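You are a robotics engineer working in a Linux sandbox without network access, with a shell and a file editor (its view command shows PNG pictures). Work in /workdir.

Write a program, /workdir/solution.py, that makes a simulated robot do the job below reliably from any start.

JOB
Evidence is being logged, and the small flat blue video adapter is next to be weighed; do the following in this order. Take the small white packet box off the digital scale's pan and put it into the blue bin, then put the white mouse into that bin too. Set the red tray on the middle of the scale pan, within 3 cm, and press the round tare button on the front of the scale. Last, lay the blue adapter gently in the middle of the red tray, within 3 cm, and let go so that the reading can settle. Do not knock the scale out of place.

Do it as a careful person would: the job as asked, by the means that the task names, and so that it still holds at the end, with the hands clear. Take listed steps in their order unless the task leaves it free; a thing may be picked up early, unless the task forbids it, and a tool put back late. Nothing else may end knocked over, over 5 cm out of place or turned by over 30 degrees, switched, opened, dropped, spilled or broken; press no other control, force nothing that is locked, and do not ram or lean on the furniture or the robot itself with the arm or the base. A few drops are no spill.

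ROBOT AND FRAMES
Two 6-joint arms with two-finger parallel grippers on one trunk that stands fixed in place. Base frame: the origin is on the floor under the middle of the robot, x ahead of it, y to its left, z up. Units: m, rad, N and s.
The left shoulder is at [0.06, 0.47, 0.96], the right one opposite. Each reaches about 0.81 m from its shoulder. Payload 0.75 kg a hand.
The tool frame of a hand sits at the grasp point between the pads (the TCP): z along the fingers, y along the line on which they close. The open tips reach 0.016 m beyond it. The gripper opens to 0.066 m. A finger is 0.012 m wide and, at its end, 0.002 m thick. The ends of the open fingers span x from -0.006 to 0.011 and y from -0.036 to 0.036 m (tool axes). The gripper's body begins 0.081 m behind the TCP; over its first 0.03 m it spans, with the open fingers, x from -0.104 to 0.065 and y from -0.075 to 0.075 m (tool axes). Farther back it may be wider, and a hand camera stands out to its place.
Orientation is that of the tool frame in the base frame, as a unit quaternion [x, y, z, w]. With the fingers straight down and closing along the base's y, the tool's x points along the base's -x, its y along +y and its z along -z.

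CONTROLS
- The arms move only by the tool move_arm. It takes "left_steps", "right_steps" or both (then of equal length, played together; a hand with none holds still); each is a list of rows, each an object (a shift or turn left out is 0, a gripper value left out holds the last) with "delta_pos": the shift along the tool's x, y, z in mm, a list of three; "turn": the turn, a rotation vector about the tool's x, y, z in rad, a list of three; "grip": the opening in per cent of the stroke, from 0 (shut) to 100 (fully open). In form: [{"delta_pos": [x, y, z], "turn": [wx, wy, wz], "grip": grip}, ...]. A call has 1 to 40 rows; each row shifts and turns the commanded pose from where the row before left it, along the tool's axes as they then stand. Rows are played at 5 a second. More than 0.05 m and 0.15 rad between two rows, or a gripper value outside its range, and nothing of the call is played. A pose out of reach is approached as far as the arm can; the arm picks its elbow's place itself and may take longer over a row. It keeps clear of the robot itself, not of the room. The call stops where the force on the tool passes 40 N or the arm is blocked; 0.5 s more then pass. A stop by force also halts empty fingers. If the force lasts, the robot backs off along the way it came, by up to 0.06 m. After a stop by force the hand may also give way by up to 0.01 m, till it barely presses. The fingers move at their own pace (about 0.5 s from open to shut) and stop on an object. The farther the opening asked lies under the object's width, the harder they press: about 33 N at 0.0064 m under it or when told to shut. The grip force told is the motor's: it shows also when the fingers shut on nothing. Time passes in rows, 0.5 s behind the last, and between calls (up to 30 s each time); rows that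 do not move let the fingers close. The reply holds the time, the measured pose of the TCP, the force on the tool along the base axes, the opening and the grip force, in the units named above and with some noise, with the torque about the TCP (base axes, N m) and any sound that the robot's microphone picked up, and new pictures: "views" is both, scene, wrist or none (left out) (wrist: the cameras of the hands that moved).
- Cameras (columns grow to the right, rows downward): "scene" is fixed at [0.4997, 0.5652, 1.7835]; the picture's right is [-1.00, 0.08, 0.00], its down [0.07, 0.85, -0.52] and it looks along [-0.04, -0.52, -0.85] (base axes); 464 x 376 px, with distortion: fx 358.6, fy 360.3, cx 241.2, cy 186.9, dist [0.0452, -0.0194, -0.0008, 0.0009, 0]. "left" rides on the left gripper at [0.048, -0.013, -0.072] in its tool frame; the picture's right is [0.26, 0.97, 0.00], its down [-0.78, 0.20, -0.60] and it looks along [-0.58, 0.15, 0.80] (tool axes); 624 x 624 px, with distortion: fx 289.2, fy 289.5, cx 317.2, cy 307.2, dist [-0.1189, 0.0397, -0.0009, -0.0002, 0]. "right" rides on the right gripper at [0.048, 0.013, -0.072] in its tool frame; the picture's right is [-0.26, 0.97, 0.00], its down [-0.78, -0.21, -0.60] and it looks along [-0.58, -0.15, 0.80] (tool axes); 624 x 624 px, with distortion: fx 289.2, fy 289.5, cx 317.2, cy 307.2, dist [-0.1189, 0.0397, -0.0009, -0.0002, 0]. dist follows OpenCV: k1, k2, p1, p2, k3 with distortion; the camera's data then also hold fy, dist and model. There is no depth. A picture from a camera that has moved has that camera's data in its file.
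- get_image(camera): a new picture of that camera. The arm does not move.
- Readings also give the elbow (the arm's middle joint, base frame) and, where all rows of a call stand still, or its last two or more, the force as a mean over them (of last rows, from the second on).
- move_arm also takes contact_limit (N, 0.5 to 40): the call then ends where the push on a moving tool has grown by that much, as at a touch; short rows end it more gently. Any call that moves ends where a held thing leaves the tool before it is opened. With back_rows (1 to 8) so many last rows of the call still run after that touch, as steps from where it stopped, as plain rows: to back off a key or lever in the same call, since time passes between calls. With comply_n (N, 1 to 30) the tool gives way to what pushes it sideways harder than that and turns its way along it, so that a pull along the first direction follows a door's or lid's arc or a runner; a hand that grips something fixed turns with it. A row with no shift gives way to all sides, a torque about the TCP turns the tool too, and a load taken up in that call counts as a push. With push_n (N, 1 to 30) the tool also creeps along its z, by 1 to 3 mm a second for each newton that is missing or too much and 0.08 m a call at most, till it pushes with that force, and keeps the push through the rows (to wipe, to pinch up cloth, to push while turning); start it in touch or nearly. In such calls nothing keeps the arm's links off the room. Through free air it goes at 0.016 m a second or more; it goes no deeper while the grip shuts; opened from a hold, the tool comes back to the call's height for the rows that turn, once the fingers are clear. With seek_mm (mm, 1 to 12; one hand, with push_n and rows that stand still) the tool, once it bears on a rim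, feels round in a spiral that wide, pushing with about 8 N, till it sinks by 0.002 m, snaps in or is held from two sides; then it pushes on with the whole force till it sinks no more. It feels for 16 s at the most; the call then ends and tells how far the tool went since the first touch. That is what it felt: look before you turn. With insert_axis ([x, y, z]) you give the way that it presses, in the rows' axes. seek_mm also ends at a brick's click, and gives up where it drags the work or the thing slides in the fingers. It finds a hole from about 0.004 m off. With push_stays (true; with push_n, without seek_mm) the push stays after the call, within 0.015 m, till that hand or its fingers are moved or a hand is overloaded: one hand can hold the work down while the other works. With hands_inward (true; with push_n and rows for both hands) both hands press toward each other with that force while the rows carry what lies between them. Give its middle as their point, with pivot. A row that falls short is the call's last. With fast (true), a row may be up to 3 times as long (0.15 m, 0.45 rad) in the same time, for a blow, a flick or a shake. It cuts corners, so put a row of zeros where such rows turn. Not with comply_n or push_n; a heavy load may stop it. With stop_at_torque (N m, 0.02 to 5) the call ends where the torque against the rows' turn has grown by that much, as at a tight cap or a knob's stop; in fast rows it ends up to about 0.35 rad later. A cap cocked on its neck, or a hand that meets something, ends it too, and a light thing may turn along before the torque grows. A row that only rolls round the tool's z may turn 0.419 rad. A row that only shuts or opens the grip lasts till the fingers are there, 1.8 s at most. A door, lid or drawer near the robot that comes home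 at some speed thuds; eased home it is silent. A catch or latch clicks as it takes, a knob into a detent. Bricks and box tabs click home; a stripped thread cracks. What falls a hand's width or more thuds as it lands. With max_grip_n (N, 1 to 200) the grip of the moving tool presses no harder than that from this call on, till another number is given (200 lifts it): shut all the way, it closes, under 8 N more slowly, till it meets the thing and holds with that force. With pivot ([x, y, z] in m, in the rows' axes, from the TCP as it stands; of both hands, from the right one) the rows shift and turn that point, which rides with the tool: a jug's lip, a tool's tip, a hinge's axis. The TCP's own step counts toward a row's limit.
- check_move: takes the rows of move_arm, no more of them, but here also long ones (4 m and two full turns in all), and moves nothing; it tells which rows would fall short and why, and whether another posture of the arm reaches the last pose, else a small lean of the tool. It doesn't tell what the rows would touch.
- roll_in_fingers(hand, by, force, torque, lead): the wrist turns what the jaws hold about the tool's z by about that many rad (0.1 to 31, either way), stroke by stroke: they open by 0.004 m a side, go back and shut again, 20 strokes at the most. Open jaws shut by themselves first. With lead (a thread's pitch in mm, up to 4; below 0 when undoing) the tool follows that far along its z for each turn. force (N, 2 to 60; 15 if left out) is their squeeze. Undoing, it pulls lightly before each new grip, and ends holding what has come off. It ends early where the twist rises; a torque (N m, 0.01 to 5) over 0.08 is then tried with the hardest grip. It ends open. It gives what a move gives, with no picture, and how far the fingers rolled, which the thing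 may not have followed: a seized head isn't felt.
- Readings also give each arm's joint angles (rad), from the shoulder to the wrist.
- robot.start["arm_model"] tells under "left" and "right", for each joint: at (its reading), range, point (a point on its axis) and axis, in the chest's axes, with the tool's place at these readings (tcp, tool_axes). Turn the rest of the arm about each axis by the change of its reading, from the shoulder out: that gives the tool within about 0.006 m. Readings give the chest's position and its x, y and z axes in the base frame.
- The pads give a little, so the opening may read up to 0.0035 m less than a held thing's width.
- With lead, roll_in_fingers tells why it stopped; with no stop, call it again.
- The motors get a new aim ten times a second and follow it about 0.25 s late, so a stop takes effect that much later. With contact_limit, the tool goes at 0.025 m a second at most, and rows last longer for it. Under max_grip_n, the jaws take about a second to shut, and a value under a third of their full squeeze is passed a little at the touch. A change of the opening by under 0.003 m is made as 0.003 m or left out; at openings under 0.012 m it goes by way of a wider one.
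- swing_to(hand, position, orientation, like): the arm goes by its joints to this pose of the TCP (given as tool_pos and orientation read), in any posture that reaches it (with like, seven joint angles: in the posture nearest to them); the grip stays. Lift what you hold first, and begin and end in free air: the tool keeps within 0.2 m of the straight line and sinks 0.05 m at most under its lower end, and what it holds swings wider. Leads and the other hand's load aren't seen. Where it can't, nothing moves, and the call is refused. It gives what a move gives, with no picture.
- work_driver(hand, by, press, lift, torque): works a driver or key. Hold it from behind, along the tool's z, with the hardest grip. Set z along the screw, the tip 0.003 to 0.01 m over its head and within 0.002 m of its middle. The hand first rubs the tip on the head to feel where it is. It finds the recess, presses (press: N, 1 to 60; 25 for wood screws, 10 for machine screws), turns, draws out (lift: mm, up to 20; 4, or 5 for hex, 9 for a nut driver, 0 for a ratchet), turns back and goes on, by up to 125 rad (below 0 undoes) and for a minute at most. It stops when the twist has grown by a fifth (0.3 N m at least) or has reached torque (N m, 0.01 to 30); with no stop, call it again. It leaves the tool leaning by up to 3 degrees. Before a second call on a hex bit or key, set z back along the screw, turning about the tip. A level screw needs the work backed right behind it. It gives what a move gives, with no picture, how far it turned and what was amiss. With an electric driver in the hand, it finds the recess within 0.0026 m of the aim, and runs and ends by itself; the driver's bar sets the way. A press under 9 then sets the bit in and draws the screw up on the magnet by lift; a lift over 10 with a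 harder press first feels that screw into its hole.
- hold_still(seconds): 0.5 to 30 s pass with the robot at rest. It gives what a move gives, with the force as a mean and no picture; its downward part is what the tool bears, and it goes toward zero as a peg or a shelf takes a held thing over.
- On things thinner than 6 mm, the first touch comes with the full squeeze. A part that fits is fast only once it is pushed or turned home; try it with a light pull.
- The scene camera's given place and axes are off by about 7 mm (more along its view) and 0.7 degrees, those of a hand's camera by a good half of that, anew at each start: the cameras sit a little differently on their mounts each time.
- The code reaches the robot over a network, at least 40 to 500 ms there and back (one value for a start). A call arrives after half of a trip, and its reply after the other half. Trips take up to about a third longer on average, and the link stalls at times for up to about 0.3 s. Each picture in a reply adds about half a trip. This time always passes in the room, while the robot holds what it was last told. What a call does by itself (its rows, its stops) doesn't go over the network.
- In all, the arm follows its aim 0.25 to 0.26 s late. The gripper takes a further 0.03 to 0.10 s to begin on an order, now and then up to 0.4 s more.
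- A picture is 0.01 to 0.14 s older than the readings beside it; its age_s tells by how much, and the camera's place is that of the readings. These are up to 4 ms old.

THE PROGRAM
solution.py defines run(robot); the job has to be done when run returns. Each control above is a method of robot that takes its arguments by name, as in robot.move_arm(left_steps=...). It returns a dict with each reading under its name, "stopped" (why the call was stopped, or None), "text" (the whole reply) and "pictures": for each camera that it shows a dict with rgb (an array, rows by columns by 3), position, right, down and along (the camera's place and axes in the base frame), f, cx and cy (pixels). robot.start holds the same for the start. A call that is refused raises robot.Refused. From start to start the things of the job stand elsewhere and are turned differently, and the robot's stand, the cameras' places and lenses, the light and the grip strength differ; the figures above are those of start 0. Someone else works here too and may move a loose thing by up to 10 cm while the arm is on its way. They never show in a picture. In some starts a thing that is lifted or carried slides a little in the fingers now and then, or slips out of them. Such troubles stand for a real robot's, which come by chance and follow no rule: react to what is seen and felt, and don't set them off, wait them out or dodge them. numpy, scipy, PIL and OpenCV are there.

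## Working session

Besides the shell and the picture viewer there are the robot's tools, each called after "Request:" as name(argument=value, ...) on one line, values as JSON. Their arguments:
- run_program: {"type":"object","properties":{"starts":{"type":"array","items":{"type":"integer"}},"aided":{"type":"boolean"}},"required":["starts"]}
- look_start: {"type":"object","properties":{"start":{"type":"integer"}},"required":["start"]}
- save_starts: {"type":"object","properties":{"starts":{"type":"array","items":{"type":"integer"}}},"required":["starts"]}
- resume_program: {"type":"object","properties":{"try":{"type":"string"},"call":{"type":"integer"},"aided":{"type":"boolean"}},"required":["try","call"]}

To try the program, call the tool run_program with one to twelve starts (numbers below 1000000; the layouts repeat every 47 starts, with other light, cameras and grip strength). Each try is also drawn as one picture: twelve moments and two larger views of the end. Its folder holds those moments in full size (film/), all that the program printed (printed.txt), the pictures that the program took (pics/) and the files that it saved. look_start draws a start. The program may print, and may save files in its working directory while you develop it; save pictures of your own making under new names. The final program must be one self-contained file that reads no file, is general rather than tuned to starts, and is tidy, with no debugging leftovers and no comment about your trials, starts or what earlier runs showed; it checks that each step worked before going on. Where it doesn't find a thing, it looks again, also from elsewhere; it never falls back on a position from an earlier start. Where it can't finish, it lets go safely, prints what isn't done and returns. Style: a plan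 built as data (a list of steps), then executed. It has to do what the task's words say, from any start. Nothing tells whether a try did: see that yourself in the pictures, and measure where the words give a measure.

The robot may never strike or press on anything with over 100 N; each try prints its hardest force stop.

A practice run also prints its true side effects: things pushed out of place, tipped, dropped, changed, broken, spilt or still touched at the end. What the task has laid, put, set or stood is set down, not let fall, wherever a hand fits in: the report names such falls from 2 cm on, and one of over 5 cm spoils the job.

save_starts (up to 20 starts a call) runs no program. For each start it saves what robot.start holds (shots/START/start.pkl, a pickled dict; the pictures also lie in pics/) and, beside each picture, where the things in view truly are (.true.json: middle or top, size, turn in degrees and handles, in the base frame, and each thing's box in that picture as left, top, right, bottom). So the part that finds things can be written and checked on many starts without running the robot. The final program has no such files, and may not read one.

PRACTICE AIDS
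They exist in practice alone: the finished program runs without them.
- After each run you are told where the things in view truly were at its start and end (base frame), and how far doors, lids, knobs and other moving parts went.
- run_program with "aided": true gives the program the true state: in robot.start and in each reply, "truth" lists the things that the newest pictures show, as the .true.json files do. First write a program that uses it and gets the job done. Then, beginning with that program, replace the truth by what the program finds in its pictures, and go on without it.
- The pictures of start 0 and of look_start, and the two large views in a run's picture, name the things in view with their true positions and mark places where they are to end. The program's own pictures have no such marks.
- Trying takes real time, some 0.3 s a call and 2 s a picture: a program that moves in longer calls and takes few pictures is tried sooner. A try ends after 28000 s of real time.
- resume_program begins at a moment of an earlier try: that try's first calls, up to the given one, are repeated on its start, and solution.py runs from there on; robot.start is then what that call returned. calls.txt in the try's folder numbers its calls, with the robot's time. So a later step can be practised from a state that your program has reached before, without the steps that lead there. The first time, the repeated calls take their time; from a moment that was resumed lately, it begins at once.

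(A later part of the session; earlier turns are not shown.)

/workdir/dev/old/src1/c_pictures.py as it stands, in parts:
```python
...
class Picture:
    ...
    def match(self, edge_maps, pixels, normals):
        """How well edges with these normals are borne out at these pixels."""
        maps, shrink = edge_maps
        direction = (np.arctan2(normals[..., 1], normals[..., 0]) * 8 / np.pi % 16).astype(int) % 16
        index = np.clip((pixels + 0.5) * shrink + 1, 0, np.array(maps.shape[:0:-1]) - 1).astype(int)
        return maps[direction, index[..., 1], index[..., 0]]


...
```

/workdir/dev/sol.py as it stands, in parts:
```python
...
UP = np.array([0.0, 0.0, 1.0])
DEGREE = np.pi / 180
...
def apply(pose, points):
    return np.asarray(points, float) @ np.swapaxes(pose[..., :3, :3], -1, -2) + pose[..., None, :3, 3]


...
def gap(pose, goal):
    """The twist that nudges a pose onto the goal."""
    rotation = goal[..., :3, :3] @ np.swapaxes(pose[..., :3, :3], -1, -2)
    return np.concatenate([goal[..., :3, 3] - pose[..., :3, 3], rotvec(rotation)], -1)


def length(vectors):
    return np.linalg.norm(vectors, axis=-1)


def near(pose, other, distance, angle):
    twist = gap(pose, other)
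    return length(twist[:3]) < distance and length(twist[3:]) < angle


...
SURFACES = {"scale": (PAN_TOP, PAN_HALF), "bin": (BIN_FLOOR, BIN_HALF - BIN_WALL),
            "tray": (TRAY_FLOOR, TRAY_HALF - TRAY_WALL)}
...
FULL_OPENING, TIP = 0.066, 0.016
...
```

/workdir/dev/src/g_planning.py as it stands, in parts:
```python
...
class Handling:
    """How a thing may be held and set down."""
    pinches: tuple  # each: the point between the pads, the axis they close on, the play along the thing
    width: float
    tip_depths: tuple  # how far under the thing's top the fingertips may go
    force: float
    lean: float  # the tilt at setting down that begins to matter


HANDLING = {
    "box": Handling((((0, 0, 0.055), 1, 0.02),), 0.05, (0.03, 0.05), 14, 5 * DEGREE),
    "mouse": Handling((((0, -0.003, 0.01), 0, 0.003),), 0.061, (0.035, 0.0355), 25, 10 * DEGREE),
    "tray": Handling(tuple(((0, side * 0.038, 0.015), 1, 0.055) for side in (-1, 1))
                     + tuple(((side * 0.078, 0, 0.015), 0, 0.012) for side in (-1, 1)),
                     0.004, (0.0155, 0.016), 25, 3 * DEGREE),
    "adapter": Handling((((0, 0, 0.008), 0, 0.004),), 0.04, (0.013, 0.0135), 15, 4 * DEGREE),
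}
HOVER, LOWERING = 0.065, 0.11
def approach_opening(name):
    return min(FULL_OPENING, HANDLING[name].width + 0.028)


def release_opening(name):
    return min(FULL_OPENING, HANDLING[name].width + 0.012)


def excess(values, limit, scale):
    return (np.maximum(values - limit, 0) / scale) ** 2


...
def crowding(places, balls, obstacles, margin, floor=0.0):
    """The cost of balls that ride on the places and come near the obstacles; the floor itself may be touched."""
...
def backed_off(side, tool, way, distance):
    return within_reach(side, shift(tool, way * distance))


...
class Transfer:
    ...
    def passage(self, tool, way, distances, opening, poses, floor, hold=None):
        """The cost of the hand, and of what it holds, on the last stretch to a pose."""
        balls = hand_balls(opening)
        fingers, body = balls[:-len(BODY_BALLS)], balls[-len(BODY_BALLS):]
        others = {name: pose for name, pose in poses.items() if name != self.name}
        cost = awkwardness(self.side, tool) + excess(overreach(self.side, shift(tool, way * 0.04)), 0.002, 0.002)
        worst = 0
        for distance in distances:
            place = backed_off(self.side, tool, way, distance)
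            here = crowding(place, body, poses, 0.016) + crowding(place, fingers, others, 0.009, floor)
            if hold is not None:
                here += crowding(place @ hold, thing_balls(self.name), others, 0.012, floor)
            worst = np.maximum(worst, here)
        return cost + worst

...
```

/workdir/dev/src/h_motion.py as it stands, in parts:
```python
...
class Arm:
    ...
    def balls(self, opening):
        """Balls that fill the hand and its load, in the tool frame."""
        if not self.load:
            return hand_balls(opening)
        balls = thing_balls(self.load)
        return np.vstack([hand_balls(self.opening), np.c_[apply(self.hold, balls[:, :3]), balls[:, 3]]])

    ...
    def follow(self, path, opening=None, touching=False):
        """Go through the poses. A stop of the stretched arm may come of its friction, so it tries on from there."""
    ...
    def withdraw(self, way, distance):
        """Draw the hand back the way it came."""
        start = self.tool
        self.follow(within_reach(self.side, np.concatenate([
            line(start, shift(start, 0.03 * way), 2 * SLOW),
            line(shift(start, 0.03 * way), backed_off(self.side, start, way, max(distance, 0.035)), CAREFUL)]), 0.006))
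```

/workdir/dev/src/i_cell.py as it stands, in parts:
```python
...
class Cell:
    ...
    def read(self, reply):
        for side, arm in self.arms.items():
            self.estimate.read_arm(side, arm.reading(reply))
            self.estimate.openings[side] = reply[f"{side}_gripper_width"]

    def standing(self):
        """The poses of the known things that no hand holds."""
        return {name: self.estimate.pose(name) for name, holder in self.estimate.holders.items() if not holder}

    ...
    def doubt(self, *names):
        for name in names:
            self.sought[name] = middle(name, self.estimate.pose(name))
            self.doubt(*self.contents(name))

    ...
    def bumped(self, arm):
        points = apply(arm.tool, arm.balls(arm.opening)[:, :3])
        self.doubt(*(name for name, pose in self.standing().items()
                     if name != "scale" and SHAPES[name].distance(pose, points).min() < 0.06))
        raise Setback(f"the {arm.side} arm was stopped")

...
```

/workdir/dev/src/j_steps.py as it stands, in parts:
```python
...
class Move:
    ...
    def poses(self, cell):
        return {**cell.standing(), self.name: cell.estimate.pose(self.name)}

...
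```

```bash
cd /workdir; cat dev/src/i_*.py dev/src/j_*.py
```

```text
# ---------------------------------------------------------------- looking

RESTING = spreads((0.012, 0.012, 0.0005), (0.4, 0.4, 10))
IN_HAND = spreads((0.004, 0.001, 0.004), (2, 5, 2))
PARKED = {"left": frame((0.3, 0.48, 1.12), pointing(-15 * DEGREE, 20 * DEGREE)),
          "right": frame((0.31, -0.38, 1.12), pointing(25 * DEGREE, 20 * DEGREE))}


class Cell:
    """The robot at its desk: its arms, and what its cameras have told so far."""

    def __init__(self, robot):
        self.robot, self.estimate = robot, Estimate()
        self.arms = {side: Arm(side, self) for side in SHOULDERS}
        self.sought = {}  # the things that need a close look, with the spot where each was last
        self.courses, self.surveyed, self.tared = {}, False, False
        self.read(robot.start)
        for side, arm in self.arms.items():
            camera = Picture(side, robot.start["pictures"][side]).pose
            self.estimate.mounts[side] = inv(arm.reading(robot.start)) @ camera
        self.study(Picture("scene", robot.start["pictures"]["scene"]), ["scale", "box"])

    def read(self, reply):
        for side, arm in self.arms.items():
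            self.estimate.read_arm(side, arm.reading(reply))
            self.estimate.openings[side] = reply[f"{side}_gripper_width"]

    def standing(self):
        """The poses of the known things that no hand holds."""
        return {name: self.estimate.pose(name) for name, holder in self.estimate.holders.items() if not holder}

    def unknown(self, *names):
        return [name for name in names if name not in self.estimate.anchors]

    def contents(self, owner):
        if owner not in ("bin", "tray"):
            return []
        shape, to_owner = SHAPES[owner], inv(self.estimate.pose(owner))
        return [name for name, pose in self.standing().items() if name != owner
                and (np.abs(middle(name, to_owner @ pose) - shape.middle) < (shape.high - shape.low) / 2).all()]

    def doubt(self, *names):
        for name in names:
            self.sought[name] = middle(name, self.estimate.pose(name))
            self.doubt(*self.contents(name))

    def take(self, name, side, course):
        """Note that a hand holds the thing; what lies in it has to be found anew, and an empty tray tared anew."""
        contents = self.contents(name)
        self.tared &= name != "tray" or bool(contents)
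        for other in contents:
            self.estimate.lose(other)
        self.courses[name] = course
        self.estimate.put(name, self.estimate.pose(name), IN_HAND, side)

    def dropped(self, name):
        self.doubt(name)
        self.estimate.lose(name)
        raise Setback(f"the {name} slipped out of the fingers")

    def bumped(self, arm):
        points = apply(arm.tool, arm.balls(arm.opening)[:, :3])
        self.doubt(*(name for name, pose in self.standing().items()
                     if name != "scale" and SHAPES[name].distance(pose, points).min() < 0.06))
        raise Setback(f"the {arm.side} arm was stopped")

    def look(self, camera, wanted=()):
        """Bring the estimate up to date by a new picture, and tell which things it bears out or refutes."""
        picture = Picture(camera, self.robot.get_image(camera=camera)["pictures"][camera])
        if camera != "scene":
            self.estimate.read_arm(camera, picture.pose @ inv(self.estimate.mounts[camera]))
        return self.study(picture, wanted)

    def confirm(self, name, *cameras, unseen=False):
        """Make sure that the thing is where it is taken to be; the first camera that can tell decides."""
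        verdicts = [self.look(camera, [name]) for camera in cameras]
        if not next((verdict[name] for verdict in verdicts if name in verdict), unseen):
            self.doubt(name)
            raise Setback(f"the {name} is not where it was")

    def study(self, picture, wanted):
        """Fit the known things to the picture, and search it for the wanted ones."""
        estimate = self.estimate
        for name, holder in estimate.holders.items():
            if holder:
                estimate.drift(name, 1.0, IN_HAND / 2)
            else:
                play = 0.0003 if name == "scale" else 0.003 if name in wanted else 0.001
                estimate.drift(name, (1, 1, 0, 0, 0, 1), spreads((play, play, 0.0005), (0.3, 0.3, 600 * play)))
        names, load = list(estimate.anchors), estimate.held_by(picture.camera)
        if picture.camera != "scene" and not load:
            names += [0, 1]
        view = self.register(picture, names)
        if view.support.get(load, 1) < SUPPORTED:
            estimate.drift(load, 1.0, 2 * IN_HAND)
            view = self.register(picture, names)
        supports, shares = dict(view.support), dict(view.seen_share)
        if min(supports.values(), default=1) < SUPPORTED:
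            names = [name for name in names if supports.get(name, 1) >= SUPPORTED]
            view = self.register(picture, names)
        found = {}
        for name in wanted:
            pose = self.search_for(view, name, supports.get(name, 0), shares.get(name, 0))
            if pose is not None:
                found[name] = pose
                view.estimate.put(name, pose, RESTING)
        for name, pose in found.items():
            if name in estimate.anchors:
                self.doubt(*self.contents(name))
            estimate.put(name, pose, RESTING)
        if found:
            view = View(picture, estimate).fit(list(dict.fromkeys([*names, *found])), view.estimate.errors)
        self.estimate = view.estimate
        verdicts = {name: support >= SUPPORTED for name, support in supports.items()
                    if shares[name] > 0.2 and not REFUTED < support < SUPPORTED}
        return {**verdicts, **dict.fromkeys(found, True)}

    def register(self, picture, names):
        view = View(picture, self.estimate)
        fits = [View(picture, self.estimate).fit(names, start) for start in [None, *view.guesses(names)]]
        return max(fits, key=lambda fit: fit.merit - fit.strain / 4)

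    def search_for(self, view, name, support, share):
        """A pose for the thing that fits clearly better than the one it has, if any. Only a hand's camera is
        sharp enough to overrule what is known."""
        estimate, rests = view.estimate, RESTS.get(name, [np.eye(3)])
        if name in estimate.anchors:
            if view.picture.camera == "scene" or support > (CLEAR if name == "scale" else 0.97):
                return None
            if share < 0.3 and name not in self.sought:
                return None
            pose, score = search(view, name, middle(name, estimate.pose(name)), 0.03 if support > CLEAR else 0.13, rests)
            return pose if score > support * share ** 0.2 + 0.03 else None
        if name in self.sought:
            return search(view, name, self.sought[name], 0.22, rests)[0]
        if name == "box" and "scale" in estimate.anchors and not self.surveyed:
            return search(view, name, estimate.pose("scale")[:3, 3] + PAN_TOP * UP, 0.2, rests[:1])[0]
        return search(view, name, np.zeros(3), 9, rests if self.surveyed else rests[:1])[0]

    def use(self, side):
        """The arm, once the other one is out of its way."""
        self.park(other_side(side))
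        return self.arms[side]

    def parked(self, side):
        return near(self.arms[side].tool, PARKED[side], 0.04, 0.3)

    def park(self, side):
        if not self.parked(side):
            self.arms[side].travel(PARKED[side], FULL_OPENING, 0.02)

    def viewpoint(self, side, spot, aside):
        """The cost and the pose from which a hand's camera best sees the spot from above, past fingers and load."""
        arm, mount, count = self.arms[side], self.estimate.mounts[side], 3000
        way = spot - SHOULDERS[side]
        tools = frame(spot * (1, 1, 0) + RANDOM.uniform((-0.3, -0.25, 1.0), (0.1, 0.25, 1.2), (count, 3)),
                      pointing(np.arctan2(way[1], way[0]) + RANDOM.uniform(-1.2, 1.2, count), RANDOM.uniform(0, 1, count)))
        tools = within_reach(side, tools, -0.03)
        probes = apply(inv(tools @ mount), spot + np.vstack([ring(0.04, 4), ring(0.12, 8)])).reshape(-1, 3)
        hidden = np.abs(probes[:, :2]).max(1) > probes[:, 2]
        before = [(FINGER, place) for place in finger_places(arm.opening if arm.load else FULL_OPENING)]
        for shape, pose in before + ([(SHAPES[arm.load], arm.hold)] if arm.load else []):
            hidden |= shape.hits(inv(mount) @ pose, probes, shrink=-0.005).any(0)
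        off = (tools @ mount)[:, :3, 3] - spot - (0, aside, 0.28)
        costs = 30 * hidden.reshape(count, -1).mean(1) + (length(off) / 0.08) ** 2 + awkwardness(side, tools)
        best = np.argsort(costs)[:300]
        costs = costs[best] + crowding(tools[best], arm.balls(FULL_OPENING), self.standing(), 0.04)
        return costs.min() + 2 * self.parked(side), tools[best[costs.argmin()]]

    def look_at(self, spot, name, aside=0.0):
        """Bring a hand's camera to bear on a spot, and tell whether it shows the thing."""
        views = {side: self.viewpoint(side, spot, aside) for side in SHOULDERS}
        side = min(views, key=lambda side: views[side][0])
        self.use(side).travel(views[side][1], FULL_OPENING, 0.02)
        return self.look(side, [name]).get(name)

    def find_again(self, name):
        """Look from three sides at the spot where the thing was last."""
        spot = self.sought[name]
        spot[2] = self.estimate.ground(name, spot[None])[0]
        found = any(self.look_at(spot + 0.02 * UP, name, aside) for aside in (0.0, 0.12, -0.12))
        del self.sought[name]
        if found:
            return True
        if name in ("box", "mouse") and DESK_TOP < spot[2] < DESK_TOP + BIN_HEIGHT:
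            self.estimate.put(name, resting(name, np.eye(3), spot), RESTING)  # it went into the bin, and is not outside
            return True
        self.estimate.lose(name)
        return False

    def find(self, name):
        """Look for a thing where it was, then all over the desk; a sighting counts once a close look confirms it."""
        if name in self.sought and self.find_again(name):
            return
        for y, x in itertools.product((0.4, -0.2, 0.1, -0.5), (0.42, 0.62)):
            if self.look("scene", [name]).get(name):
                self.doubt(name)
                if self.find_again(name):
                    return
            if self.look_at(np.array([x, y, DESK_TOP]), name):
                self.doubt(name)
                if self.find_again(name):
                    return
        raise Setback(f"the {name} is nowhere to be seen")


# ---------------------------------------------------------------- the steps

def follows(old, new):
    """The motion on the level that takes one pose of a thing to another."""
    return nudge(old, gap(old, new) * (1, 1, 0, 0, 0, 1)) @ inv(old)


def set_down(cell, arm, goal, way):
    """Lower the load till it stands, let go and draw back."""
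    name = arm.load
    arm.follow(within_reach(arm.side, line(arm.tool, shift(goal, -0.006 * UP), SLOW / 2), 0.006), touching=True)
    pose = cell.estimate.pose(name)
    arm.grip(release_opening(name))
    spot = middle(name, pose)
    spot[2] = cell.estimate.ground(name, spot[None])[0]
    cell.estimate.put(name, resting(name, levelled(pose), spot), RESTING / 2)
    arm.withdraw(way, LOWERING)


class Survey:
    """Look over the desk with all three cameras."""
    name = None

    def __str__(self):
        return "look over the desk"

    def holds(self, cell):
        return cell.surveyed

    def carry_out(self, cell):
        for side in SHOULDERS:
            cell.park(side)
        cell.look("scene", cell.unknown("scale", "box"))
        cell.look("right", cell.unknown("scale", "bin", "tray", "mouse"))
        cell.look("left", cell.unknown("scale", "adapter"))
        cell.doubt(*{"bin"} & set(cell.standing()))
        cell.surveyed = True


class Find:
    """Take a close look at each thing that is missing or in doubt."""
    name = None

    def __str__(self):
        return "find the things"

    def missing(self, cell):
        """What lay in the tray when it was lifted is looked for once the tray stands again."""
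        unknown = [] if cell.estimate.holders.get("tray") else cell.unknown(*SHAPES)
        return [name for name in SHAPES if name in cell.sought or name in unknown]

    def holds(self, cell):
        return not self.missing(cell)

    def carry_out(self, cell):
        cell.find(self.missing(cell)[0])


@dataclass
class Move:
    """Set a thing on the surface of another: anywhere on it, or on its middle."""
    name: str
    owner: str
    centred: bool = False
    room_for: str = None  # a thing that is to be put beside it next

    def __str__(self):
        return f"put the {self.name} {'on' if self.owner == 'scale' else 'into'} the {self.owner}"

    def holds(self, cell):
        poses = cell.standing()
        if self.name not in poses or self.owner not in poses:
            return False
        height, half = SURFACES[self.owner]
        local = inv(poses[self.owner]) @ poses[self.name]
        offset = middle(self.name, local)[:2]
        lowest = apply(local, SHAPES[self.name].corners)[:, 2].min()
        return abs(lowest - height) < 0.005 and (length(offset) < 0.02 if self.centred else (np.abs(offset) < half).all())

    def poses(self, cell):
        return {**cell.standing(), self.name: cell.estimate.pose(self.name)}

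    def choose(self, cell, arm=None):
        """The best course: straight to the goal, or by way of the pan, where a hand takes the thing anew."""
        def distance(side, name):
            return length((poses[name][:3, 3] - SHOULDERS[side])[:2])

        poses, hold = self.poses(cell), arm.hold if arm else None
        sides = sorted(SHOULDERS, key=lambda side: distance(side, self.owner))
        takers = [arm.side] if arm else [side for side in sides if distance(side, self.name) < 0.76]
        putters = [side for side in sides if distance(side, self.owner) < 0.82]
        options = [(0, [Transfer(side, self.name, self.owner, self.centred, hold)]) for side in takers if side in putters]
        options += [(8, [Transfer(taker, self.name, "scale", False, hold), Transfer(putter, self.name, self.owner, self.centred)])
                    for taker in takers for putter in putters if arm or taker != putter]
        after = [Transfer(sides[0], self.room_for, self.owner, False)] if self.room_for else []
        best, least = None, 300
        for handicap, transfers in options:
            if least > handicap + 5 * len(transfers + after):
                course = best_course(transfers + after, poses)
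                if course.cost + handicap < least:
                    best, least = course, course.cost + handicap
        if best is None:
            raise Setback(f"no hand gets the {self.name} there")
        return best

    def revise(self, cell, arm):
        """The course for the thing as it now sits in the fingers."""
        old = cell.courses[self.name]
        course = best_course([replace(old.transfers[0], hold=arm.hold), *old.transfers[1:]], self.poses(cell), old.choices)
        return course if course.cost < old.cost + 15 else self.choose(cell, arm)

    def pick(self, cell, course):
        """Close in on the thing, aiming anew by each picture, then grip it and lift it."""
        name, arm, handling = self.name, cell.use(course.transfers[0].side), HANDLING[self.name]
        planned = cell.estimate.pose(name)

        def aim(distance):
            pose = cell.estimate.pose(name)
            if not near(pose, planned, 0.025, 15 * DEGREE):
                raise Setback(f"the {name} is not where it was")
            grasp = shift(follows(planned, pose) @ course.grasp, distance * course.grasp_way)
            return within_reach(arm.side, grasp, 0.006 * (distance < HOVER))

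        arm.travel(aim(HOVER), approach_opening(name))
        cell.confirm(name, arm.side)
        arm.go(aim(HOVER), tolerance=0.005)
        arm.go(aim(0.035), tolerance=0.004)
        cell.confirm(name, arm.side, unseen=True)
        arm.go(aim(0.028), tolerance=0.002)
        arm.go(aim(0.0), SLOW, tolerance=0.0025)
        arm.grip(0.0, max_grip_n=handling.force)
        if not max(handling.width - 0.007, 0.0004) < arm.opening < handling.width + 0.005:
            arm.grip(approach_opening(name))
            arm.withdraw(course.grasp_way, HOVER)
            cell.doubt(name)
            raise Setback(f"the fingers missed the {name}")
        cell.take(name, arm.side, course)
        arm.withdraw(course.grasp_way, 0.035)
        cell.look(arm.side)

    def place(self, cell, arm):
        """Carry the thing over its place, aim anew by what the cameras show, and set it down."""
        def aim(distance):
            pose = cell.estimate.pose(owner)
            if not near(pose, planned, 0.015, 8 * DEGREE):
                raise Setback(f"the {owner} is not where it was")
            if not near(arm.hold, hold, 0.015, 12 * DEGREE):
                raise Setback(f"the {self.name} has slid in the fingers")
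            tool = follows(planned, pose) @ course.target @ inv(arm.hold)
            return within_reach(arm.side, shift(tool, distance * course.target_way), 0.006 * (distance < 0.05))

        course, hold = self.revise(cell, arm), arm.hold
        owner = course.transfers[0].owner
        planned = cell.estimate.pose(owner)
        arm.travel(aim(LOWERING))
        cell.confirm(owner, arm.side, "scene", unseen=True)
        arm.go(aim(LOWERING), tolerance=0.005)
        arm.go(aim(0.06), tolerance=0.006)
        arm.go(aim(0.02), tolerance=0.004)
        cell.confirm(owner, arm.side, unseen=True)
        arm.go(aim(0.012), tolerance=0.003)
        set_down(cell, arm, aim(0.0), course.target_way)
        cell.confirm(self.name, arm.side)

    def carry_out(self, cell):
        if not cell.estimate.holders[self.name]:
            self.pick(cell, self.choose(cell))
        self.place(cell, cell.use(cell.estimate.holders[self.name]))


class Tare:
    """Press the tare button with the shut fingertips, ever harder, till it clicks."""
    name = None

    def __str__(self):
        return "press the tare button"

    def holds(self, cell):
        return cell.tared

    def carry_out(self, cell):
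        def aim(distance):
            return cell.estimate.pose("scale") @ BUTTON @ frame((distance + TIP) * UP, DOWN)

        arm = cell.use(min(SHOULDERS, key=lambda side: length(aim(0)[:3, 3] - SHOULDERS[side])))
        arm.travel(aim(0.06), FULL_OPENING)
        cell.confirm("scale", arm.side, unseen=True)
        arm.go(aim(0.025), tolerance=0.004)
        cell.look(arm.side)
        arm.grip(0.0, max_grip_n=20)
        arm.go(aim(0.008), SLOW)
        depth = 0.001
        for _ in range(7):
            heard = "click" in arm.follow(line(aim(depth), aim(depth - 0.004), SLOW / 2), touching=True)["text"]
            depth -= 0.004
            if heard:
                cell.tared = True
                arm.follow(line(aim(depth), aim(depth - 0.004), SLOW / 2), touching=True)
                break
        arm.withdraw(-aim(0)[:3, 2], 0.06)
        if not cell.tared:
            raise Setback("the button did not click")


class StandBack:
    """Take the hands away and look at everything once more."""
    name = None

    def __str__(self):
        return "take the hands away"

    def holds(self, cell):
        return all(map(cell.parked, SHOULDERS))

    def carry_out(self, cell):
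        for side in SHOULDERS:
            cell.park(side)
        verdicts = cell.look("scene")
        cell.doubt(*(name for name in ("tray", "adapter") if not verdicts.get(name, True)))


PLAN = [
    Survey(),
    Find(),
    Move("box", "bin", room_for="mouse"),
    Move("mouse", "bin"),
    Move("tray", "scale", centred=True),
    Tare(),
    Move("adapter", "tray", centred=True),
    StandBack(),
]
MOST_SETBACKS, MOST_ROUNDS = 7, 60


def open_steps(cell):
    """The steps that do not hold, in their order, but after the looking first the one whose thing is in a hand."""
    steps = [step for step in PLAN if not step.holds(cell)]
    return sorted(steps, key=lambda step: not (isinstance(step, (Survey, Find)) or cell.estimate.holders.get(step.name)))


def let_go(cell):
    """Put back what the hands still hold, and take them away."""
    for side, arm in cell.arms.items():
        if arm.load:
            course = cell.courses[arm.load]
            arm.travel(backed_off(side, course.grasp, course.grasp_way, HOVER))
            set_down(cell, arm, course.grasp, course.grasp_way)
        cell.park(side)


def run(robot):
    cell, setbacks = Cell(robot), Counter()
    for _ in range(MOST_ROUNDS):
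        steps = open_steps(cell)
        if not steps:
            return
        if setbacks[str(steps[0])] >= MOST_SETBACKS:
            break
        try:
            steps[0].carry_out(cell)
        except (Setback, robot.Refused) as setback:
            setbacks[str(steps[0])] += 1
            print(f"{steps[0]}: {setback}")
    for _ in range(3):
        with contextlib.suppress(Setback, robot.Refused):
            let_go(cell)
    print("not done:", "; ".join(map(str, open_steps(cell))))
```

```bash
cd /workdir; cat dev/debug.py; cat dev/lg.sh dev/build.sh; ls runs; ls runs/012_start7 | head -30; cat dev/moved.py
```

```text
# ======== development only
import pickle as _pk, time as _time, traceback as _tb
_LOG = open("dbg.txt", "w")
_CALLS = []
np.set_printoptions(precision=3, suppress=True, linewidth=220)
_NAMES={'parcel scale':'scale','parts bin':'bin','reject tray':'tray','screen wipes box':'box','mouse':'mouse','video adapter':'adapter'}
_T = {}
def _d(*a): print(*a, file=_LOG, flush=True)
def _truth(things):
    for t in things or []:
        n=_NAMES.get(t['name'])
        if n is None or (n=='mouse' and abs(t['centre'][0]-0.52)<0.06 and t['yaw']==-95 and t['centre'][1]<-0.35): continue
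        _T[n]=t
class _Spy:
    def __init__(s, r): s.r=r; s.start=r.start; s.Refused=r.Refused; s.n=0; s.t=0; _truth(r.start.get('truth')); _CALLS.append(('start',{},r.start))
    def __getattr__(s, k):
        f=getattr(s.r,k)
        def g(**kw):
            rep=f(**kw); s.n+=1; _truth(rep.get('truth')); _CALLS.append((k,kw,rep)); s.t=rep.get('t',s.t)
            extra=[l for l in rep['text'].split('\n') if not l.startswith(('t:','left','right','chest','truth','stops so far')) and k!='get_image']
            if rep.get('stopped') or extra: _d('   #%d'%s.n,'STOP' if rep.get('stopped') else 'text',str(extra)[:170])
            return rep
        return g
def _draw(view):
    im=np.ascontiguousarray(view.picture.rgb[...,::-1]);B=view.bodies()
    for n,e in view.edges(list(B)).items():
        e.search(4);tot=e.pull(B[n][1],1.5)[1]
        for u,f,o in zip(e.pixels,tot,e.outline): cv2.circle(im,tuple(np.round(u).astype(int)),1,((0,255,0) if o else (255,255,0)) if f>0.2 else (255,0,255),-1)
    return im
def _wrap(cls,name,fn):
    old=getattr(cls,name)
    setattr(cls,name,lambda self,*a,**k: fn(old,self,*a,**k))
def _study(old,self,picture,wanted):
    t=_time.process_time();res=old(self,picture,wanted);est=self.estimate;v=View(picture,est);B=v.bodies();out=''
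    for n,e in v.edges(list(B)).items():
        e.search(4);sup=np.where(e.spill(),-1,np.minimum(e.pull(B[n][1],1.5)[1]/0.4,1))[e.outline].mean()
        out+=' | %s%s %.2f/%.1f'%(str(n)[:3],{True:'',False:'!',None:'?'}[res.get(n)],sup,e.seen_share)
        if n in _T:
            t_=_T[n];p=est.pose(n);c=middle(n,p) if n!='scale' else p[:3,3]+(-0.02,0,0.21)
            per=180 if n in('box','tray') else 360
            y=(np.degrees(np.arctan2(p[1,0],p[0,0]))-t_['yaw']-90*(n=='scale')+per/2)%per-per/2
            out+=' (%.0f %.0f %.0f y%.0f'%(*((c-t_['centre'])*1000),y)+(' t%.0f/%.0f)'%(np.degrees(np.arccos(min(1,p[2,2]))),t_['tilt']) if est.holders[n] or t_['tilt'] else ')')
    _d('#%d look %s %s %.1fs'%(self.robot.n,picture.camera,list(wanted),_time.process_time()-t)+out)
    cv2.imwrite('v%03d.jpg'%self.robot.n,_draw(v),[1,85])
    return res
_wrap(Cell,'study',_study)
def _follow(old,self,path,opening=None,touching=False,**k):
    rep=old(self,path,opening,touching,**k);g=gap(path[-1],self.tool)
    _d('   #%d t%.0f %s n%d to %s err %s %s F%s w%.1f%s'%(self.cell.robot.n,self.cell.robot.t,self.side[0],len(path),path[-1][:3,3],np.round(g[:3]*1000,1),np.round(np.degrees(length(g[3:])),1),rep[self.side+'_ft_force'],self.opening*1000,' touch' if touching else ''))
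    return rep
_wrap(Arm,'follow',_follow)
def _grip(old,self,o,**k):
    old(self,o,**k);_d('   #%d grip %.0f -> %.1f force %s'%(self.cell.robot.n,o*1000,self.opening*1000,_CALLS[-1][2][self.side+'_grasp_force']))
_wrap(Arm,'grip',_grip)
_bc=best_course
def best_course(transfers,poses,start=None):
    t=_time.process_time();c=_bc(transfers,poses,start)
    _d('plan',' '.join('%s:%s>%s'%(x.side[0],x.name,x.owner) for x in transfers),'cost %.1f'%c.cost,'tilt %.0f'%np.degrees(np.arccos(-c.grasp[2,2])),'target',c.target[:3,3],'lean %.0f'%np.degrees(np.arccos(min(1,c.target[2,2]))),'%.1fs'%(_time.process_time()-t))
    return c
_init=Setback.__init__
def _sb(self,*a): _d('SETBACK',*a); _init(self,*a)
Setback.__init__=_sb
_run=run
def run(robot):
    try: _run(_Spy(robot))
    except Exception: _d(_tb.format_exc()); print(_tb.format_exc()[-600:])
    finally:
        for c in _CALLS:
            for p in c[2].get('pictures',{}).values(): p['rgb']=cv2.imencode('.png',p['rgb'],[16,1])[1]
        _pk.dump(_CALLS,open('calls.pkl','wb'))
#!/bin/bash
# compact log: lg.sh run from to
awk -v a=$2 -v b=$3 '{ if (match($0,/#[0-9]+/)) n=substr($0,RSTART+1,RLENGTH-1)+0; if (n>=a && n<=b) print }' /workdir/runs/$1/dbg.txt | sed -E 's/ \| [01]\? [0-9./]+//g; s/ \| [01] [0-9./]+//g; s/ \| [a-z]+\? [0-9./]+( \([^)]*\))?//g; s/  +/ /g; s/\(the readings are.*//; s/, ([-0-9])/,\1/g' | cut -c1-${4:-210}
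#!/bin/bash
cd /workdir/dev; cat src/*.py > sol.py
if [ "$1" = final ]; then cp sol.py ../solution.py; elif [ "$1" = dev ]; then cat sol.py debug.py > ../solution.py; fi
004_start0
005_start13
005_start5
005_start8
006_start1
007_start1
007_start2
007_start3
007_start4
008_start4
009_start1
009_start2
010_start0
010_start2
010_start23
010_start31
010_start45
010_start7
011_start45
012_start0
012_start31
012_start45
012_start7
calls.pkl
calls.txt
dbg.txt
film
film.png
pics
printed.txt
solution.py
v000.jpg
v003.jpg
v004.jpg
v005.jpg
v007.jpg
v011.jpg
v014.jpg
v019.jpg
v024.jpg
v025.jpg
v029.jpg
v034.jpg
v037.jpg
v040.jpg
v045.jpg
v048.jpg
v049.jpg
v053.jpg
v058.jpg
v060.jpg
v063.jpg
v068.jpg
import pickle,sys,numpy as np,glob
for r in sys.argv[1:]:
    try: C=pickle.load(open(r+'/calls.pkl','rb'))
    except Exception as e: continue
    last={}
    for i,(k,kw,rep) in enumerate(C):
        for t in rep.get('truth') or []:
            if 'centre' not in t or 'yaw' not in t: continue
            key=t['name']+('G' if t['name']=='mouse' and t['yaw']==-95 and t['centre'][1]<-0.35 else '')
            c=np.array(t['centre'])
            if key in last:
                j,c0,y0=last[key]
                d=np.linalg.norm(c-c0)
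                if d>0.012 and abs(c[2]-c0[2])<0.002:
                    dist=min(np.linalg.norm(np.array(rep.get(s+'_tool_pos',[9,9,9]))-c0) for s in('left','right'))
                    print(r,'#%d->#%d'%(j,i),key,c0,c,'d=%.3f'%d,'yaw',y0,t['yaw'],'hand %.2f'%dist)
            last[key]=(i,c,t['yaw'])
```

```bash
cd /workdir; for r in 012_start7 012_start31 012_start0 012_start45; do echo == $r; cat runs/$r/printed.txt; done; python3 dev/moved.py runs/012_*
```

```text
== 012_start7
put the adapter into the tray: the adapter is not where it was
== 012_start31
put the adapter into the tray: the adapter is not where it was
== 012_start0
put the mouse into the bin: the mouse is not where it was
== 012_start45
put the mouse into the bin: the mouse is not where it was
put the tray on the scale: the fingers missed the tray
find the things: the right arm was stopped
find the things: the tray is nowhere to be seen
find the things: the tray is nowhere to be seen
find the things: the right arm was stopped
find the things: the right arm was stopped
find the things: the right arm was stopped
find the things: the right arm was stopped
not done: find the things; put the tray on the scale; press the tare button; put the adapter into the tray
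runs/012_start0 #61->#62 mouse [ 0.414 -0.161  0.857] [ 0.449 -0.079  0.857] d=0.089 yaw -63.0 -64.0 hand 0.04
runs/012_start31 #23->#24 screen wipes box [0.59  0.003 1.01 ] [ 0.576 -0.004  1.01 ] d=0.016 yaw 112.0 111.0 hand 0.04
runs/012_start45 #69->#70 reject tray [ 0.484 -0.255  0.852] [ 0.498 -0.253  0.852] d=0.014 yaw 180.0 -180.0 hand 0.08
runs/012_start45 #246->#247 tied power cable [ 0.696 -0.634  1.199] [ 0.704 -0.616  1.2  ] d=0.020 yaw -179.0 176.0 hand 0.27
runs/012_start45 #246->#247 desktop computer [ 0.731 -0.636  1.015] [ 0.739 -0.622  1.015] d=0.016 yaw -94.0 -99.0 hand 0.31
runs/012_start7 #20->#21 screen wipes box [0.477 0.002 1.114] [ 0.574 -0.178  1.113] d=0.204 yaw -178.0 -98.0 hand 0.22
```

```bash
cd /workdir; grep -n "SETBACK" runs/012_start7/dbg.txt runs/012_start31/dbg.txt runs/012_start45/dbg.txt | head; for r in 012_start7 012_start31; do n=$(grep -B3 "SETBACK the adapter" runs/$r/dbg.txt | grep -o "#[0-9]*" | tail -1 | tr -d '#'); echo $r $n; bash dev/lg.sh $r $((n-4)) $((n+6)) 230; done
```

```text
runs/012_start7/dbg.txt:96:SETBACK the adapter is not where it was
runs/012_start31/dbg.txt:122:SETBACK the adapter is not where it was
runs/012_start45/dbg.txt:43:SETBACK the mouse is not where it was
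runs/012_start45/dbg.txt:85:SETBACK the fingers missed the tray
runs/012_start45/dbg.txt:121:SETBACK the right arm was stopped
runs/012_start45/dbg.txt:150:SETBACK the tray is nowhere to be seen
runs/012_start45/dbg.txt:179:SETBACK the tray is nowhere to be seen
runs/012_start45/dbg.txt:207:SETBACK the right arm was stopped
runs/012_start45/dbg.txt:235:SETBACK the right arm was stopped
runs/012_start45/dbg.txt:263:SETBACK the right arm was stopped
012_start7 95
 #91 text ['heard: click']
 #91 t307 l n2 to [0.345 0.051 0.912] err [-1.1 -0.2 3.8] 0.3 F[-3.8,0.1,11.1] w0.0 touch
 #92 t309 l n3 to [0.347 0.051 0.909] err [-2.9 -0.3 7.2] 0.4 F[-6.0,0.3,15.8] w0.0 touch
 #93 t311 l n7 to [0.313 0.05 0.967] err [0.9 0.4 0.1] 0.4 F[1.7,1.2,-10.2] w0.0
plan l:adapter>tray cost 1.1 tilt 26 target [0.521 0.115 0.951] lean 1 3.0s
 #94 t320 l n20 to [0.514 0.394 0.921] err [ 0.6 0.7 -1. ] 0.6 F[2.3,-1.6,7.7] w66.1
#95 look left ['adapter'] 1.1s | ada 1.00/1.0 (0 4 -0 y0)
SETBACK the adapter is not where it was
plan l:adapter>tray cost 1.1 tilt 22 target [0.51 0.11 0.951] lean 1 3.0s
 #96 t326 l n3 to [0.508 0.394 0.921] err [-0.4 1. -0.7] 0.5 F[-15.0,4.7,-1.9] w66.1
#97 look left ['adapter'] 0.6s | ada 1.00/1.0 (0 4 0 y0)
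 #98 t329 l n1 to [0.508 0.394 0.921] err [ 0.1 -2.5 -0. ] 0.5 F[-16.6,2.8,-1.5] w66.1
 #99 t330 l n3 to [0.518 0.394 0.892] err [0.2 2.2 1.5] 0.4 F[2.3,-0.4,7.3] w66.1
#100 look left ['adapter'] 0.7s | ada 0.97/1.0 (-0 4 0 y0)
 #101 t333 l n1 to [0.52 0.395 0.886] err [1.5 0.5 0.8] 0.6 F[2.3,-1.4,7.4] w66.1
012_start31 117
 #113 t392 l n1 to [0.524 0.312 0.991] err [-0.8 -0.5 -1. ] 0.4 F[19.2,0.6,0.9] w39.1
 #114 t395 l n9 to [0.524 0.312 0.973] err [-0. 0.1 1.4] 0.3 F[4.9,0.0,4.9] w39.1 touch
 #115 grip 52 -> 52.1 force 0.1
 #116 t400 l n11 to [0.525 0.312 1.082] err [-2.7 -0.2 7. ] 1.2 F[-20.9,-1.2,-8.0] w52.1
#117 look left ['adapter'] 0.8s | sca 0.90/0.2 (4 5 -0 y1) | box 1.00/0.5 (7 3 -0 y1) | bin 0.92/0.7 (8 2 0 y0) | tra 0.99/0.3 (4 3 1 y0)
SETBACK the adapter is not where it was
 #118 t406 l n14 to [0.461 0.374 1.187] err [-2.7 -0.6 0.9] 0.3 F[-11.0,1.6,-8.6] w66.0
#119 look left ['adapter'] 1.0s | sca 0.99/0.6 (4 4 -0 y0) | box 0.97/0.6 (8 3 -0 y1) | bin 0.96/0.6 (9 2 0 y1) | tra 0.90/1.0 (5 5 1 y0) | mou 1.00/0.4 (9 0 1 y-1) | ada 1.00/1.0 (5 5 3 y-0)
 #120 t411 l n8 to [0.3 0.48 1.12] err [-0.7 -0.1 -1.1] 0.5 F[7.9,-0.5,9.0] w66.0
#121 look scene [] 1.2s | sca 0.99/1.0 (4 4 0 y1) | box 0.97/0.8 (8 3 -0 y1) | tra 0.95/0.8 (5 4 1 y0) | mou 1.00/0.8 (8 0 1 y-1) | ada 1.00/1.0 (5 5 3 y-1)
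```

```bash
cd /workdir; bash dev/lg.sh 012_start45 40 85 200
```

```text
 #40 t212 r n1 to [ 0.389 -0.007 0.92 ] err [-0.6 -0.9 -0.8] 0.3 F[3.9,7.0,-6.1] w66.0
 #41 t214 r n3 to [ 0.39 -0. 0.891] err [-0.2 -1.2 -0.4] 0.6 F[-10.1,-12.2,2.5] w66.0
#42 look right ['mouse'] 7.8s | sca 0.87/0.5 (5 2 0 y-0) | mou 0.77/1.0 (3 -1 1 y1)
 #43 t224 r n1 to [0.39 0. 0.884] err [0.8 2.4 3.4] 0.7 F[1.6,1.1,4.7] w66.0
 #44 t225 r n1 to [0.39 0. 0.884] err [ 0.4 -0.5 -0.8] 0.4 F[3.7,2.1,4.7] w66.0
 #45 t228 r n7 to [0.391 0.007 0.857] err [ 0.5 -0.6 0.1] 0.3 F[-10.1,-12.4,4.3] w66.0
 #46 grip 0 -> 60.6 force 24.5
 #47 t232 r n5 to [ 0.39 -0.001 0.892] err [-1.5 0.3 -3.5] 0.4 F[10.8,14.6,-7.4] w60.6
#48 look right [] 1.4s | sca 0.83/0.5 (5 2 -0 y-0)
plan r:mouse>bin cost 10.7 tilt 90 target [0.612 0.032 0.862] lean 15 6.0s
 #50 t252 r n20 to [0.59 0.018 0.987] err [-1.9 -3. -6.3] 1.1 F[-21.2,-25.7,-5.0] w60.6
#51 look right ['bin'] 0.6s | box 0.98/0.6 (2 -2 0 y-0) | mou 0.69/1.0 (-2 -1 1 y3 t12/15)
#52 look scene ['bin'] 1.2s | sca 0.99/1.0 (4 1 0 y-0) | box 1.00/0.6 (5 -1 -0 y0) | tra 1.00/0.3 (3 -0 1 y0) | mou 0.99/0.6 (-0 -1 1 y3 t12/15) | ada 1.00/1.0 (4 3 -0 y-1)
 #53 t257 r n3 to [0.594 0.022 0.988] err [ 0.1 0.3 -2.2] 0.6 F[-20.9,-26.5,-2.9] w60.6
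 #54 t260 r n5 to [0.6 0.025 0.938] err [-0.8 1.7 0.1] 0.7 F[7.2,8.3,2.8] w60.6
 #55 t262 r n4 to [0.603 0.026 0.898] err [-0.8 -0.9 0.3] 0.3 F[-19.9,-24.8,2.0] w60.6
#56 look right ['bin'] 0.5s | box 0.94/0.5 (4 -2 -0 y0) | mou 0.81/0.9 (1 -0 -0 y1 t14/18)
 #57 t266 r n2 to [0.603 0.027 0.889] err [2.7 1. 7.3] 1.0 F[0.3,1.2,0.9] w60.6
 #58 t268 r n1 to [0.603 0.027 0.889] err [-0.1 0.5 -0.8] 0.4 F[7.7,11.5,-1.8] w60.6
 #59 t272 r n9 to [0.604 0.027 0.871] err [0.2 0.2 5.8] 0.5 F[-9.0,-11.5,5.6] w60.6 touch
 #60 grip 66 -> 66.0 force 0.1
 #61 t279 r n11 to [0.596 0.024 0.99 ] err [-1.1 0.2 4.1] 0.2 F[-0.6,-3.2,-9.3] w66.0
#62 look right ['mouse'] 1.3s | box 1.00/0.7 (3 -2 0 y-1) | bin 0.96/0.4 (4 -3 -0 y1) | mou 1.00/0.3 (4 -2 1 y2)
plan r:tray>scale l:tray>scale cost 11.0 tilt 53 target [0.516 0.199 0.949] lean 3 7.9s
 #64 t301 r n17 to [ 0.373 -0.218 0.902] err [-1.3 0.8 1. ] 0.8 F[2.1,2.0,6.1] w31.7
#65 look right ['tray'] 1.1s | bin 1.00/0.3 (3 -3 0 y1) | tra 0.79/0.8 (1 -3 0 y-0)
 #66 t304 r n1 to [ 0.372 -0.22 0.902] err [-1. -1. -2.4] 0.8 F[2.9,0.0,-1.6] w31.7
 #67 t306 r n3 to [ 0.396 -0.22 0.884] err [ 0. -0. 2.] 0.5 F[-9.4,-7.8,4.3] w31.7
#68 look right ['tray'] 1.6s | bin 1.00/0.2 (3 -2 0 y1) | tra 0.83/0.8 (1 -4 0 y-1)
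 #69 t310 r n1 to [ 0.402 -0.22 0.88 ] err [0.9 1.1 0.5] 0.5 F[-9.0,-8.9,4.1] w31.7
 #70 t313 r n7 to [ 0.424 -0.22 0.863] err [2.7 3.6 8.9] 1.6 F[-9.7,-7.0,11.9] w32.0
 #71 t314 r n1 to [ 0.424 -0.22 0.863] err [3.1 3.5 8.6] 1.6 F[-3.8,2.6,20.4] w31.7
 #72 t316 r n1 to [ 0.424 -0.22 0.863] err [3.1 3.5 8.5] 1.6 F[1.4,11.8,27.2] w31.5
 #73 t317 r n1 to [ 0.424 -0.22 0.863] err [3.1 3.2 8.4] 1.5 F[2.0,6.2,28.8] w30.9
 #74 grip 0 -> 16.4 force 20.0
 #75 grip 32 -> 31.2 force 0.0
 #76 t327 r n7 to [ 0.376 -0.22 0.911] err [-10. -12. -32.7] 6.0 F[8.5,10.5,-7.8] w32.2
SETBACK the fingers missed the tray
 #77 text ['heard: thud']
 #77 t331 r n10 to [ 0.451 -0.2 1.081] err [ -4.3 11.2 -20.3] 2.7 F[-20.2,-14.5,-11.1] w66.0
 #78 t332 r n1 to [ 0.451 -0.2 1.081] err [-1.2 5.1 -3.4] 1.6 F[-6.8,-3.8,-10.1] w66.0
#79 look right ['tray'] 1.4s | bin 1.00/0.5 (3 -2 0 y0) | tra! 0.00/1.0 (354 -100 766 y-42 t0/90) | mou 0.96/0.2 (5 -3 1 y5)
 #80 t338 r n8 to [ 0.454 -0.178 1.063] err [-0.3 3.2 -8.2] 1.2 F[-18.4,-17.9,-11.8] w66.0
#81 look right ['tray'] 1.3s | box 1.00/0.3 (2 -3 -0 y0) | bin 1.00/0.2 (3 -2 0 y0) | tra! 0.00/1.0 (354 -100 766 y-42 t0/90) | mou 1.00/0.3 (5 -2 1 y5)
 #82 t344 r n16 to [ 0.442 -0.373 1.1 ] err [ 0.7 0.6 -0.8] 0.2 F[3.6,2.1,-5.6] w66.0
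#83 look right ['tray'] 1.8s | sca 0.99/0.5 (4 1 -0 y-0) | box 0.99/0.5 (2 -2 0 y0) | bin 1.00/0.7 (3 -1 -0 y0) | tra! 0.00/1.0 (354 -99 766 y-42 t0/90) | mou 0.96/0.3 (4 -1 1 y5)
#84 look scene ['tray'] 1.1s | sca 0.99/1.0 (3 1 0 y-0) | box 1.00/0.8 (4 -2 0 y-0) | bin 0.64/0.5 (4 -1 -0 y-0) | ada 1.00/1.0 (3 3 -0 y-1)
 #85 t352 r n6 to [ 0.31 -0.38 1.12] err [-1.3 -0.5 -1.5] 0.6 F[11.5,1.7,6.7] w66.0
```

```bash
cd /workdir; cat > dev/y7.py <<'E'
import re,sys,numpy as np
for r in sys.argv[1:]:
    prev=None
    for l in open(r+'/dbg.txt'):
        m=re.match(r'\s+#(\d+) t\d+ (\w) n(\d+) to \[(.*?)\] err \[(.*?)\]',l)
        if not m: prev=None; continue
        to=np.array(m[4].split(),float);e=np.array(m[5].split(),float)
        if prev is not None and m[3]=='1' and np.allclose(to,prev[0]) and 'touch' not in l:
            mv=np.linalg.norm(e-prev[1]);n=np.linalg.norm(e)
            if n>4: print(r[5:],m[1],'before %.1f after %.1f moved %.1f'%(np.linalg.norm(prev[1]),n,mv),to)
        prev=(to,e)
E
python3 dev/y7.py runs/011* runs/012* runs/010*
```

```text
012_start0 144 before 9.7 after 4.5 moved 14.0 [0.561 0.153 0.983]
012_start45 71 before 10.0 after 9.8 moved 0.5 [ 0.424 -0.22   0.863]
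012_start45 72 before 9.8 after 9.7 moved 0.1 [ 0.424 -0.22   0.863]
012_start45 73 before 9.7 after 9.5 moved 0.3 [ 0.424 -0.22   0.863]
012_start45 78 before 23.6 after 6.2 moved 18.2 [ 0.451 -0.2    1.081]
010_start0 7 before 18.8 after 8.2 moved 27.0 [0.522 0.085 1.077]
010_start0 66 before 10.5 after 5.0 moved 5.5 [ 0.576 -0.163  0.932]
010_start31 26 before 24.4 after 22.8 moved 3.7 [ 0.54  -0.045  1.   ]
010_start31 27 before 22.8 after 14.0 moved 10.7 [ 0.54  -0.045  1.   ]
010_start31 28 before 14.0 after 8.2 moved 6.3 [ 0.54  -0.045  1.   ]
010_start31 30 before 12.9 after 21.5 moved 9.6 [ 0.543 -0.05   0.96 ]
010_start31 31 before 21.5 after 9.0 moved 14.7 [ 0.543 -0.05   0.96 ]
010_start31 32 before 9.0 after 5.4 moved 4.2 [ 0.543 -0.05   0.96 ]
010_start31 59 before 15.7 after 15.7 moved 1.1 [ 0.542 -0.014  0.941]
010_start31 60 before 15.7 after 15.7 moved 1.6 [ 0.542 -0.014  0.941]
010_start31 61 before 15.7 after 15.3 moved 2.8 [ 0.542 -0.014  0.941]
010_start31 66 before 55.8 after 55.8 moved 1.4 [ 0.543 -0.015  0.901]
010_start31 93 before 6.8 after 7.6 moved 14.4 [ 0.376 -0.063  0.89 ]
010_start45 12 before 2.1 after 4.2 moved 6.0 [0.537 0.194 1.057]
010_start45 58 before 9.0 after 8.8 moved 0.2 [0.563 0.009 0.907]
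010_start45 59 before 8.8 after 8.7 moved 0.2 [0.563 0.009 0.907]
010_start45 60 before 8.7 after 8.6 moved 0.2 [0.563 0.009 0.907]
010_start45 63 before 15.1 after 15.2 moved 3.5 [0.567 0.007 0.901]
010_start45 64 before 15.2 after 15.2 moved 0.2 [0.567 0.007 0.901]
010_start45 65 before 15.2 after 14.9 moved 0.3 [0.567 0.007 0.901]
010_start7 82 before 46.4 after 46.8 moved 0.6 [ 0.628 -0.262  0.897]
010_start7 106 before 9.3 after 5.1 moved 4.6 [0.658 0.599 0.92 ]
```

```bash
cd /workdir; cp -r dev/src dev/old/src_b; python3 - <<'E'
import re
def sub(f,a,b):
    p='dev/src/'+f; s=open(p).read(); assert s.count(a)==1,(f,a,s.count(a)); open(p,'w').write(s.replace(a,b))
# handling: openings
sub('g_planning.py','''    width: float
    tip_depths''','''    width: float
    openings: tuple  # for taking it and for letting go
    tip_depths''')
sub('g_planning.py','''    "box": Handling((((0, 0, 0.055), 1, 0.02),), 0.05, (0.03, 0.05), 14, 5 * DEGREE),
    "mouse": Handling((((0, -0.003, 0.01), 0, 0.003),), 0.061, (0.035, 0.0355), 25, 10 * DEGREE),''','''    "box": Handling((((0, 0, 0.055), 1, 0.02),), 0.05, (0.066, 0.062), (0.03, 0.05), 14, 5 * DEGREE),
    "mouse": Handling((((0, -0.003, 0.01), 0, 0.003),), 0.061, (0.066, 0.066), (0.035, 0.0355), 25, 10 * DEGREE),''')
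sub('g_planning.py','''0.004, (0.0155, 0.016), 25, 3 * DEGREE),''','''0.004, (0.032, 0.028), (0.0155, 0.016), 25, 3 * DEGREE),''')
sub('g_planning.py','''0.04, (0.013, 0.0135), 15, 4 * DEGREE),''','''0.04, (0.066, 0.052), (0.013, 0.0135), 15, 4 * DEGREE),''')
sub('g_planning.py','''    return min(FULL_OPENING, HANDLING[name].width + 0.028)''','''    return HANDLING[name].openings[0]''')
sub('g_planning.py','''    return min(FULL_OPENING, HANDLING[name].width + 0.012)''','''    return HANDLING[name].openings[1]''')
sub('g_planning.py','''        worst = 0
        for distance in distances:
            place = backed_off(self.side, tool, way, distance)
            here = crowding(place, body, poses, 0.016) + crowding(place, fingers, others, 0.009, floor)
''','''        worst = 0
        for distance in distances:
            place = backed_off(self.side, tool, way, distance)
            here = crowding(place, body, poses, 0.016) + crowding(place, fingers, others, 0.009, floor)
            if self.name in SURFACES:  # one finger reaches into it
                here += crowding(place, fingers, {self.name: poses[self.name]}, 0.011, floor + SURFACES[self.name][0])
''')
sub('h_motion.py','''        for _ in range(3):
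            before = self.tool
            if near(before, path[-1], tolerance, 10 * tolerance):
                break
            self.follow(path[-1:])
            if near(self.tool, before, 0.003, 1) and not near(self.tool, path[-1], 0.01, 1):
                self.bias[:] = 0
                self.follow(way_back)
                self.cell.bumped(self)
''','''        for _ in range(3):
            before = self.tool
            if near(before, path[-1], tolerance, 10 * tolerance):
                break
            self.follow(path[-1:])
            left = length(gap(self.tool, path[-1])[:3])
            if left > tolerance and near(self.tool, before, left / 4, 1):
                self.bias[:] = 0
                if left > 0.006 + 0.004 * self.stretch:
                    self.follow(way_back)
                    self.cell.bumped(self)
                break
''')
sub('j_steps.py','''            arm.withdraw(course.grasp_way, HOVER)
            cell.doubt(name)''','''            arm.withdraw(UP, HOVER)
            cell.doubt(name)''')
sub('i_cell.py','''        costs = costs[best] + crowding(tools[best], arm.balls(FULL_OPENING), self.standing(), 0.04)
''','''        balls = arm.balls(FULL_OPENING)
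        x, y, _ = np.moveaxis(apply(tools[best], balls[:, :3]), -1, 0)
        cornered = np.minimum(x - FAR_CORNERS[0], np.abs(y) - FAR_CORNERS[1]) + balls[:, 3]
        costs = costs[best] + crowding(tools[best], balls, self.standing(), 0.04) + excess(cornered.max(1), 0, 0.005)
''')
sub('i_cell.py','''PARKED = {''','''FAR_CORNERS = (0.42, 0.46)  # a hand that only looks keeps out of them, as tall things may stand there
PARKED = {''')
sub('i_cell.py','''        best = np.argsort(costs)[:300]
''','''        best = np.argsort(costs)[:1000]
''')
E
bash dev/build.sh dev; cat dev/fake.py | head -60
```

```text
# kinematic stand-in to catch plain errors: replays start pictures, moves perfectly
from ana2 import *
import sol
st,T=shot(2)
class R:
    start=st;Refused=RuntimeError
    def __init__(s): s.p={h:read(st,h) for h in SHOULDERS};s.w={h:0.066 for h in SHOULDERS};s.n=0
    def move_arm(s,left_steps=(),right_steps=(),**k):
        for h,rows in(('left',left_steps),('right',right_steps)):
            assert len(rows)<=40
            for r in rows:
                d=np.array(r.get('delta_pos',[0,0,0]))/1000;w=np.array(r.get('turn',[0,0,0]));assert length(d)<=0.05 and length(w)<=0.15
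                s.p[h]=s.p[h]@frame(d,turn(w))
                if 'grip' in r: s.w[h]=max(r['grip']*0.00066,s.width if r['grip']==0 else 0)
            s.n+=len(rows)
        o=dict(stopped=None,text='click')
        for h in SHOULDERS: o.update({h+'_tool_pos':s.p[h][:3,3],h+'_orientation':Rotation.from_matrix(s.p[h][:3,:3]).as_quat(),h+'_gripper_width':s.w[h]})
        return o
r=R();c=Cell(r)
for n,p in T.items(): c.estimate.put(n,p,RESTING)
c.look=lambda *a:dict.fromkeys(SHAPES,True)
for k in range(8):
    if not open_steps(c): break
    step=open_steps(c)[0]
    r.width=HANDLING[step.name].width if step.name in HANDLING else 0;t=time.time()
    step.carry_out(c);print(step,r.n,time.time()-t)
```

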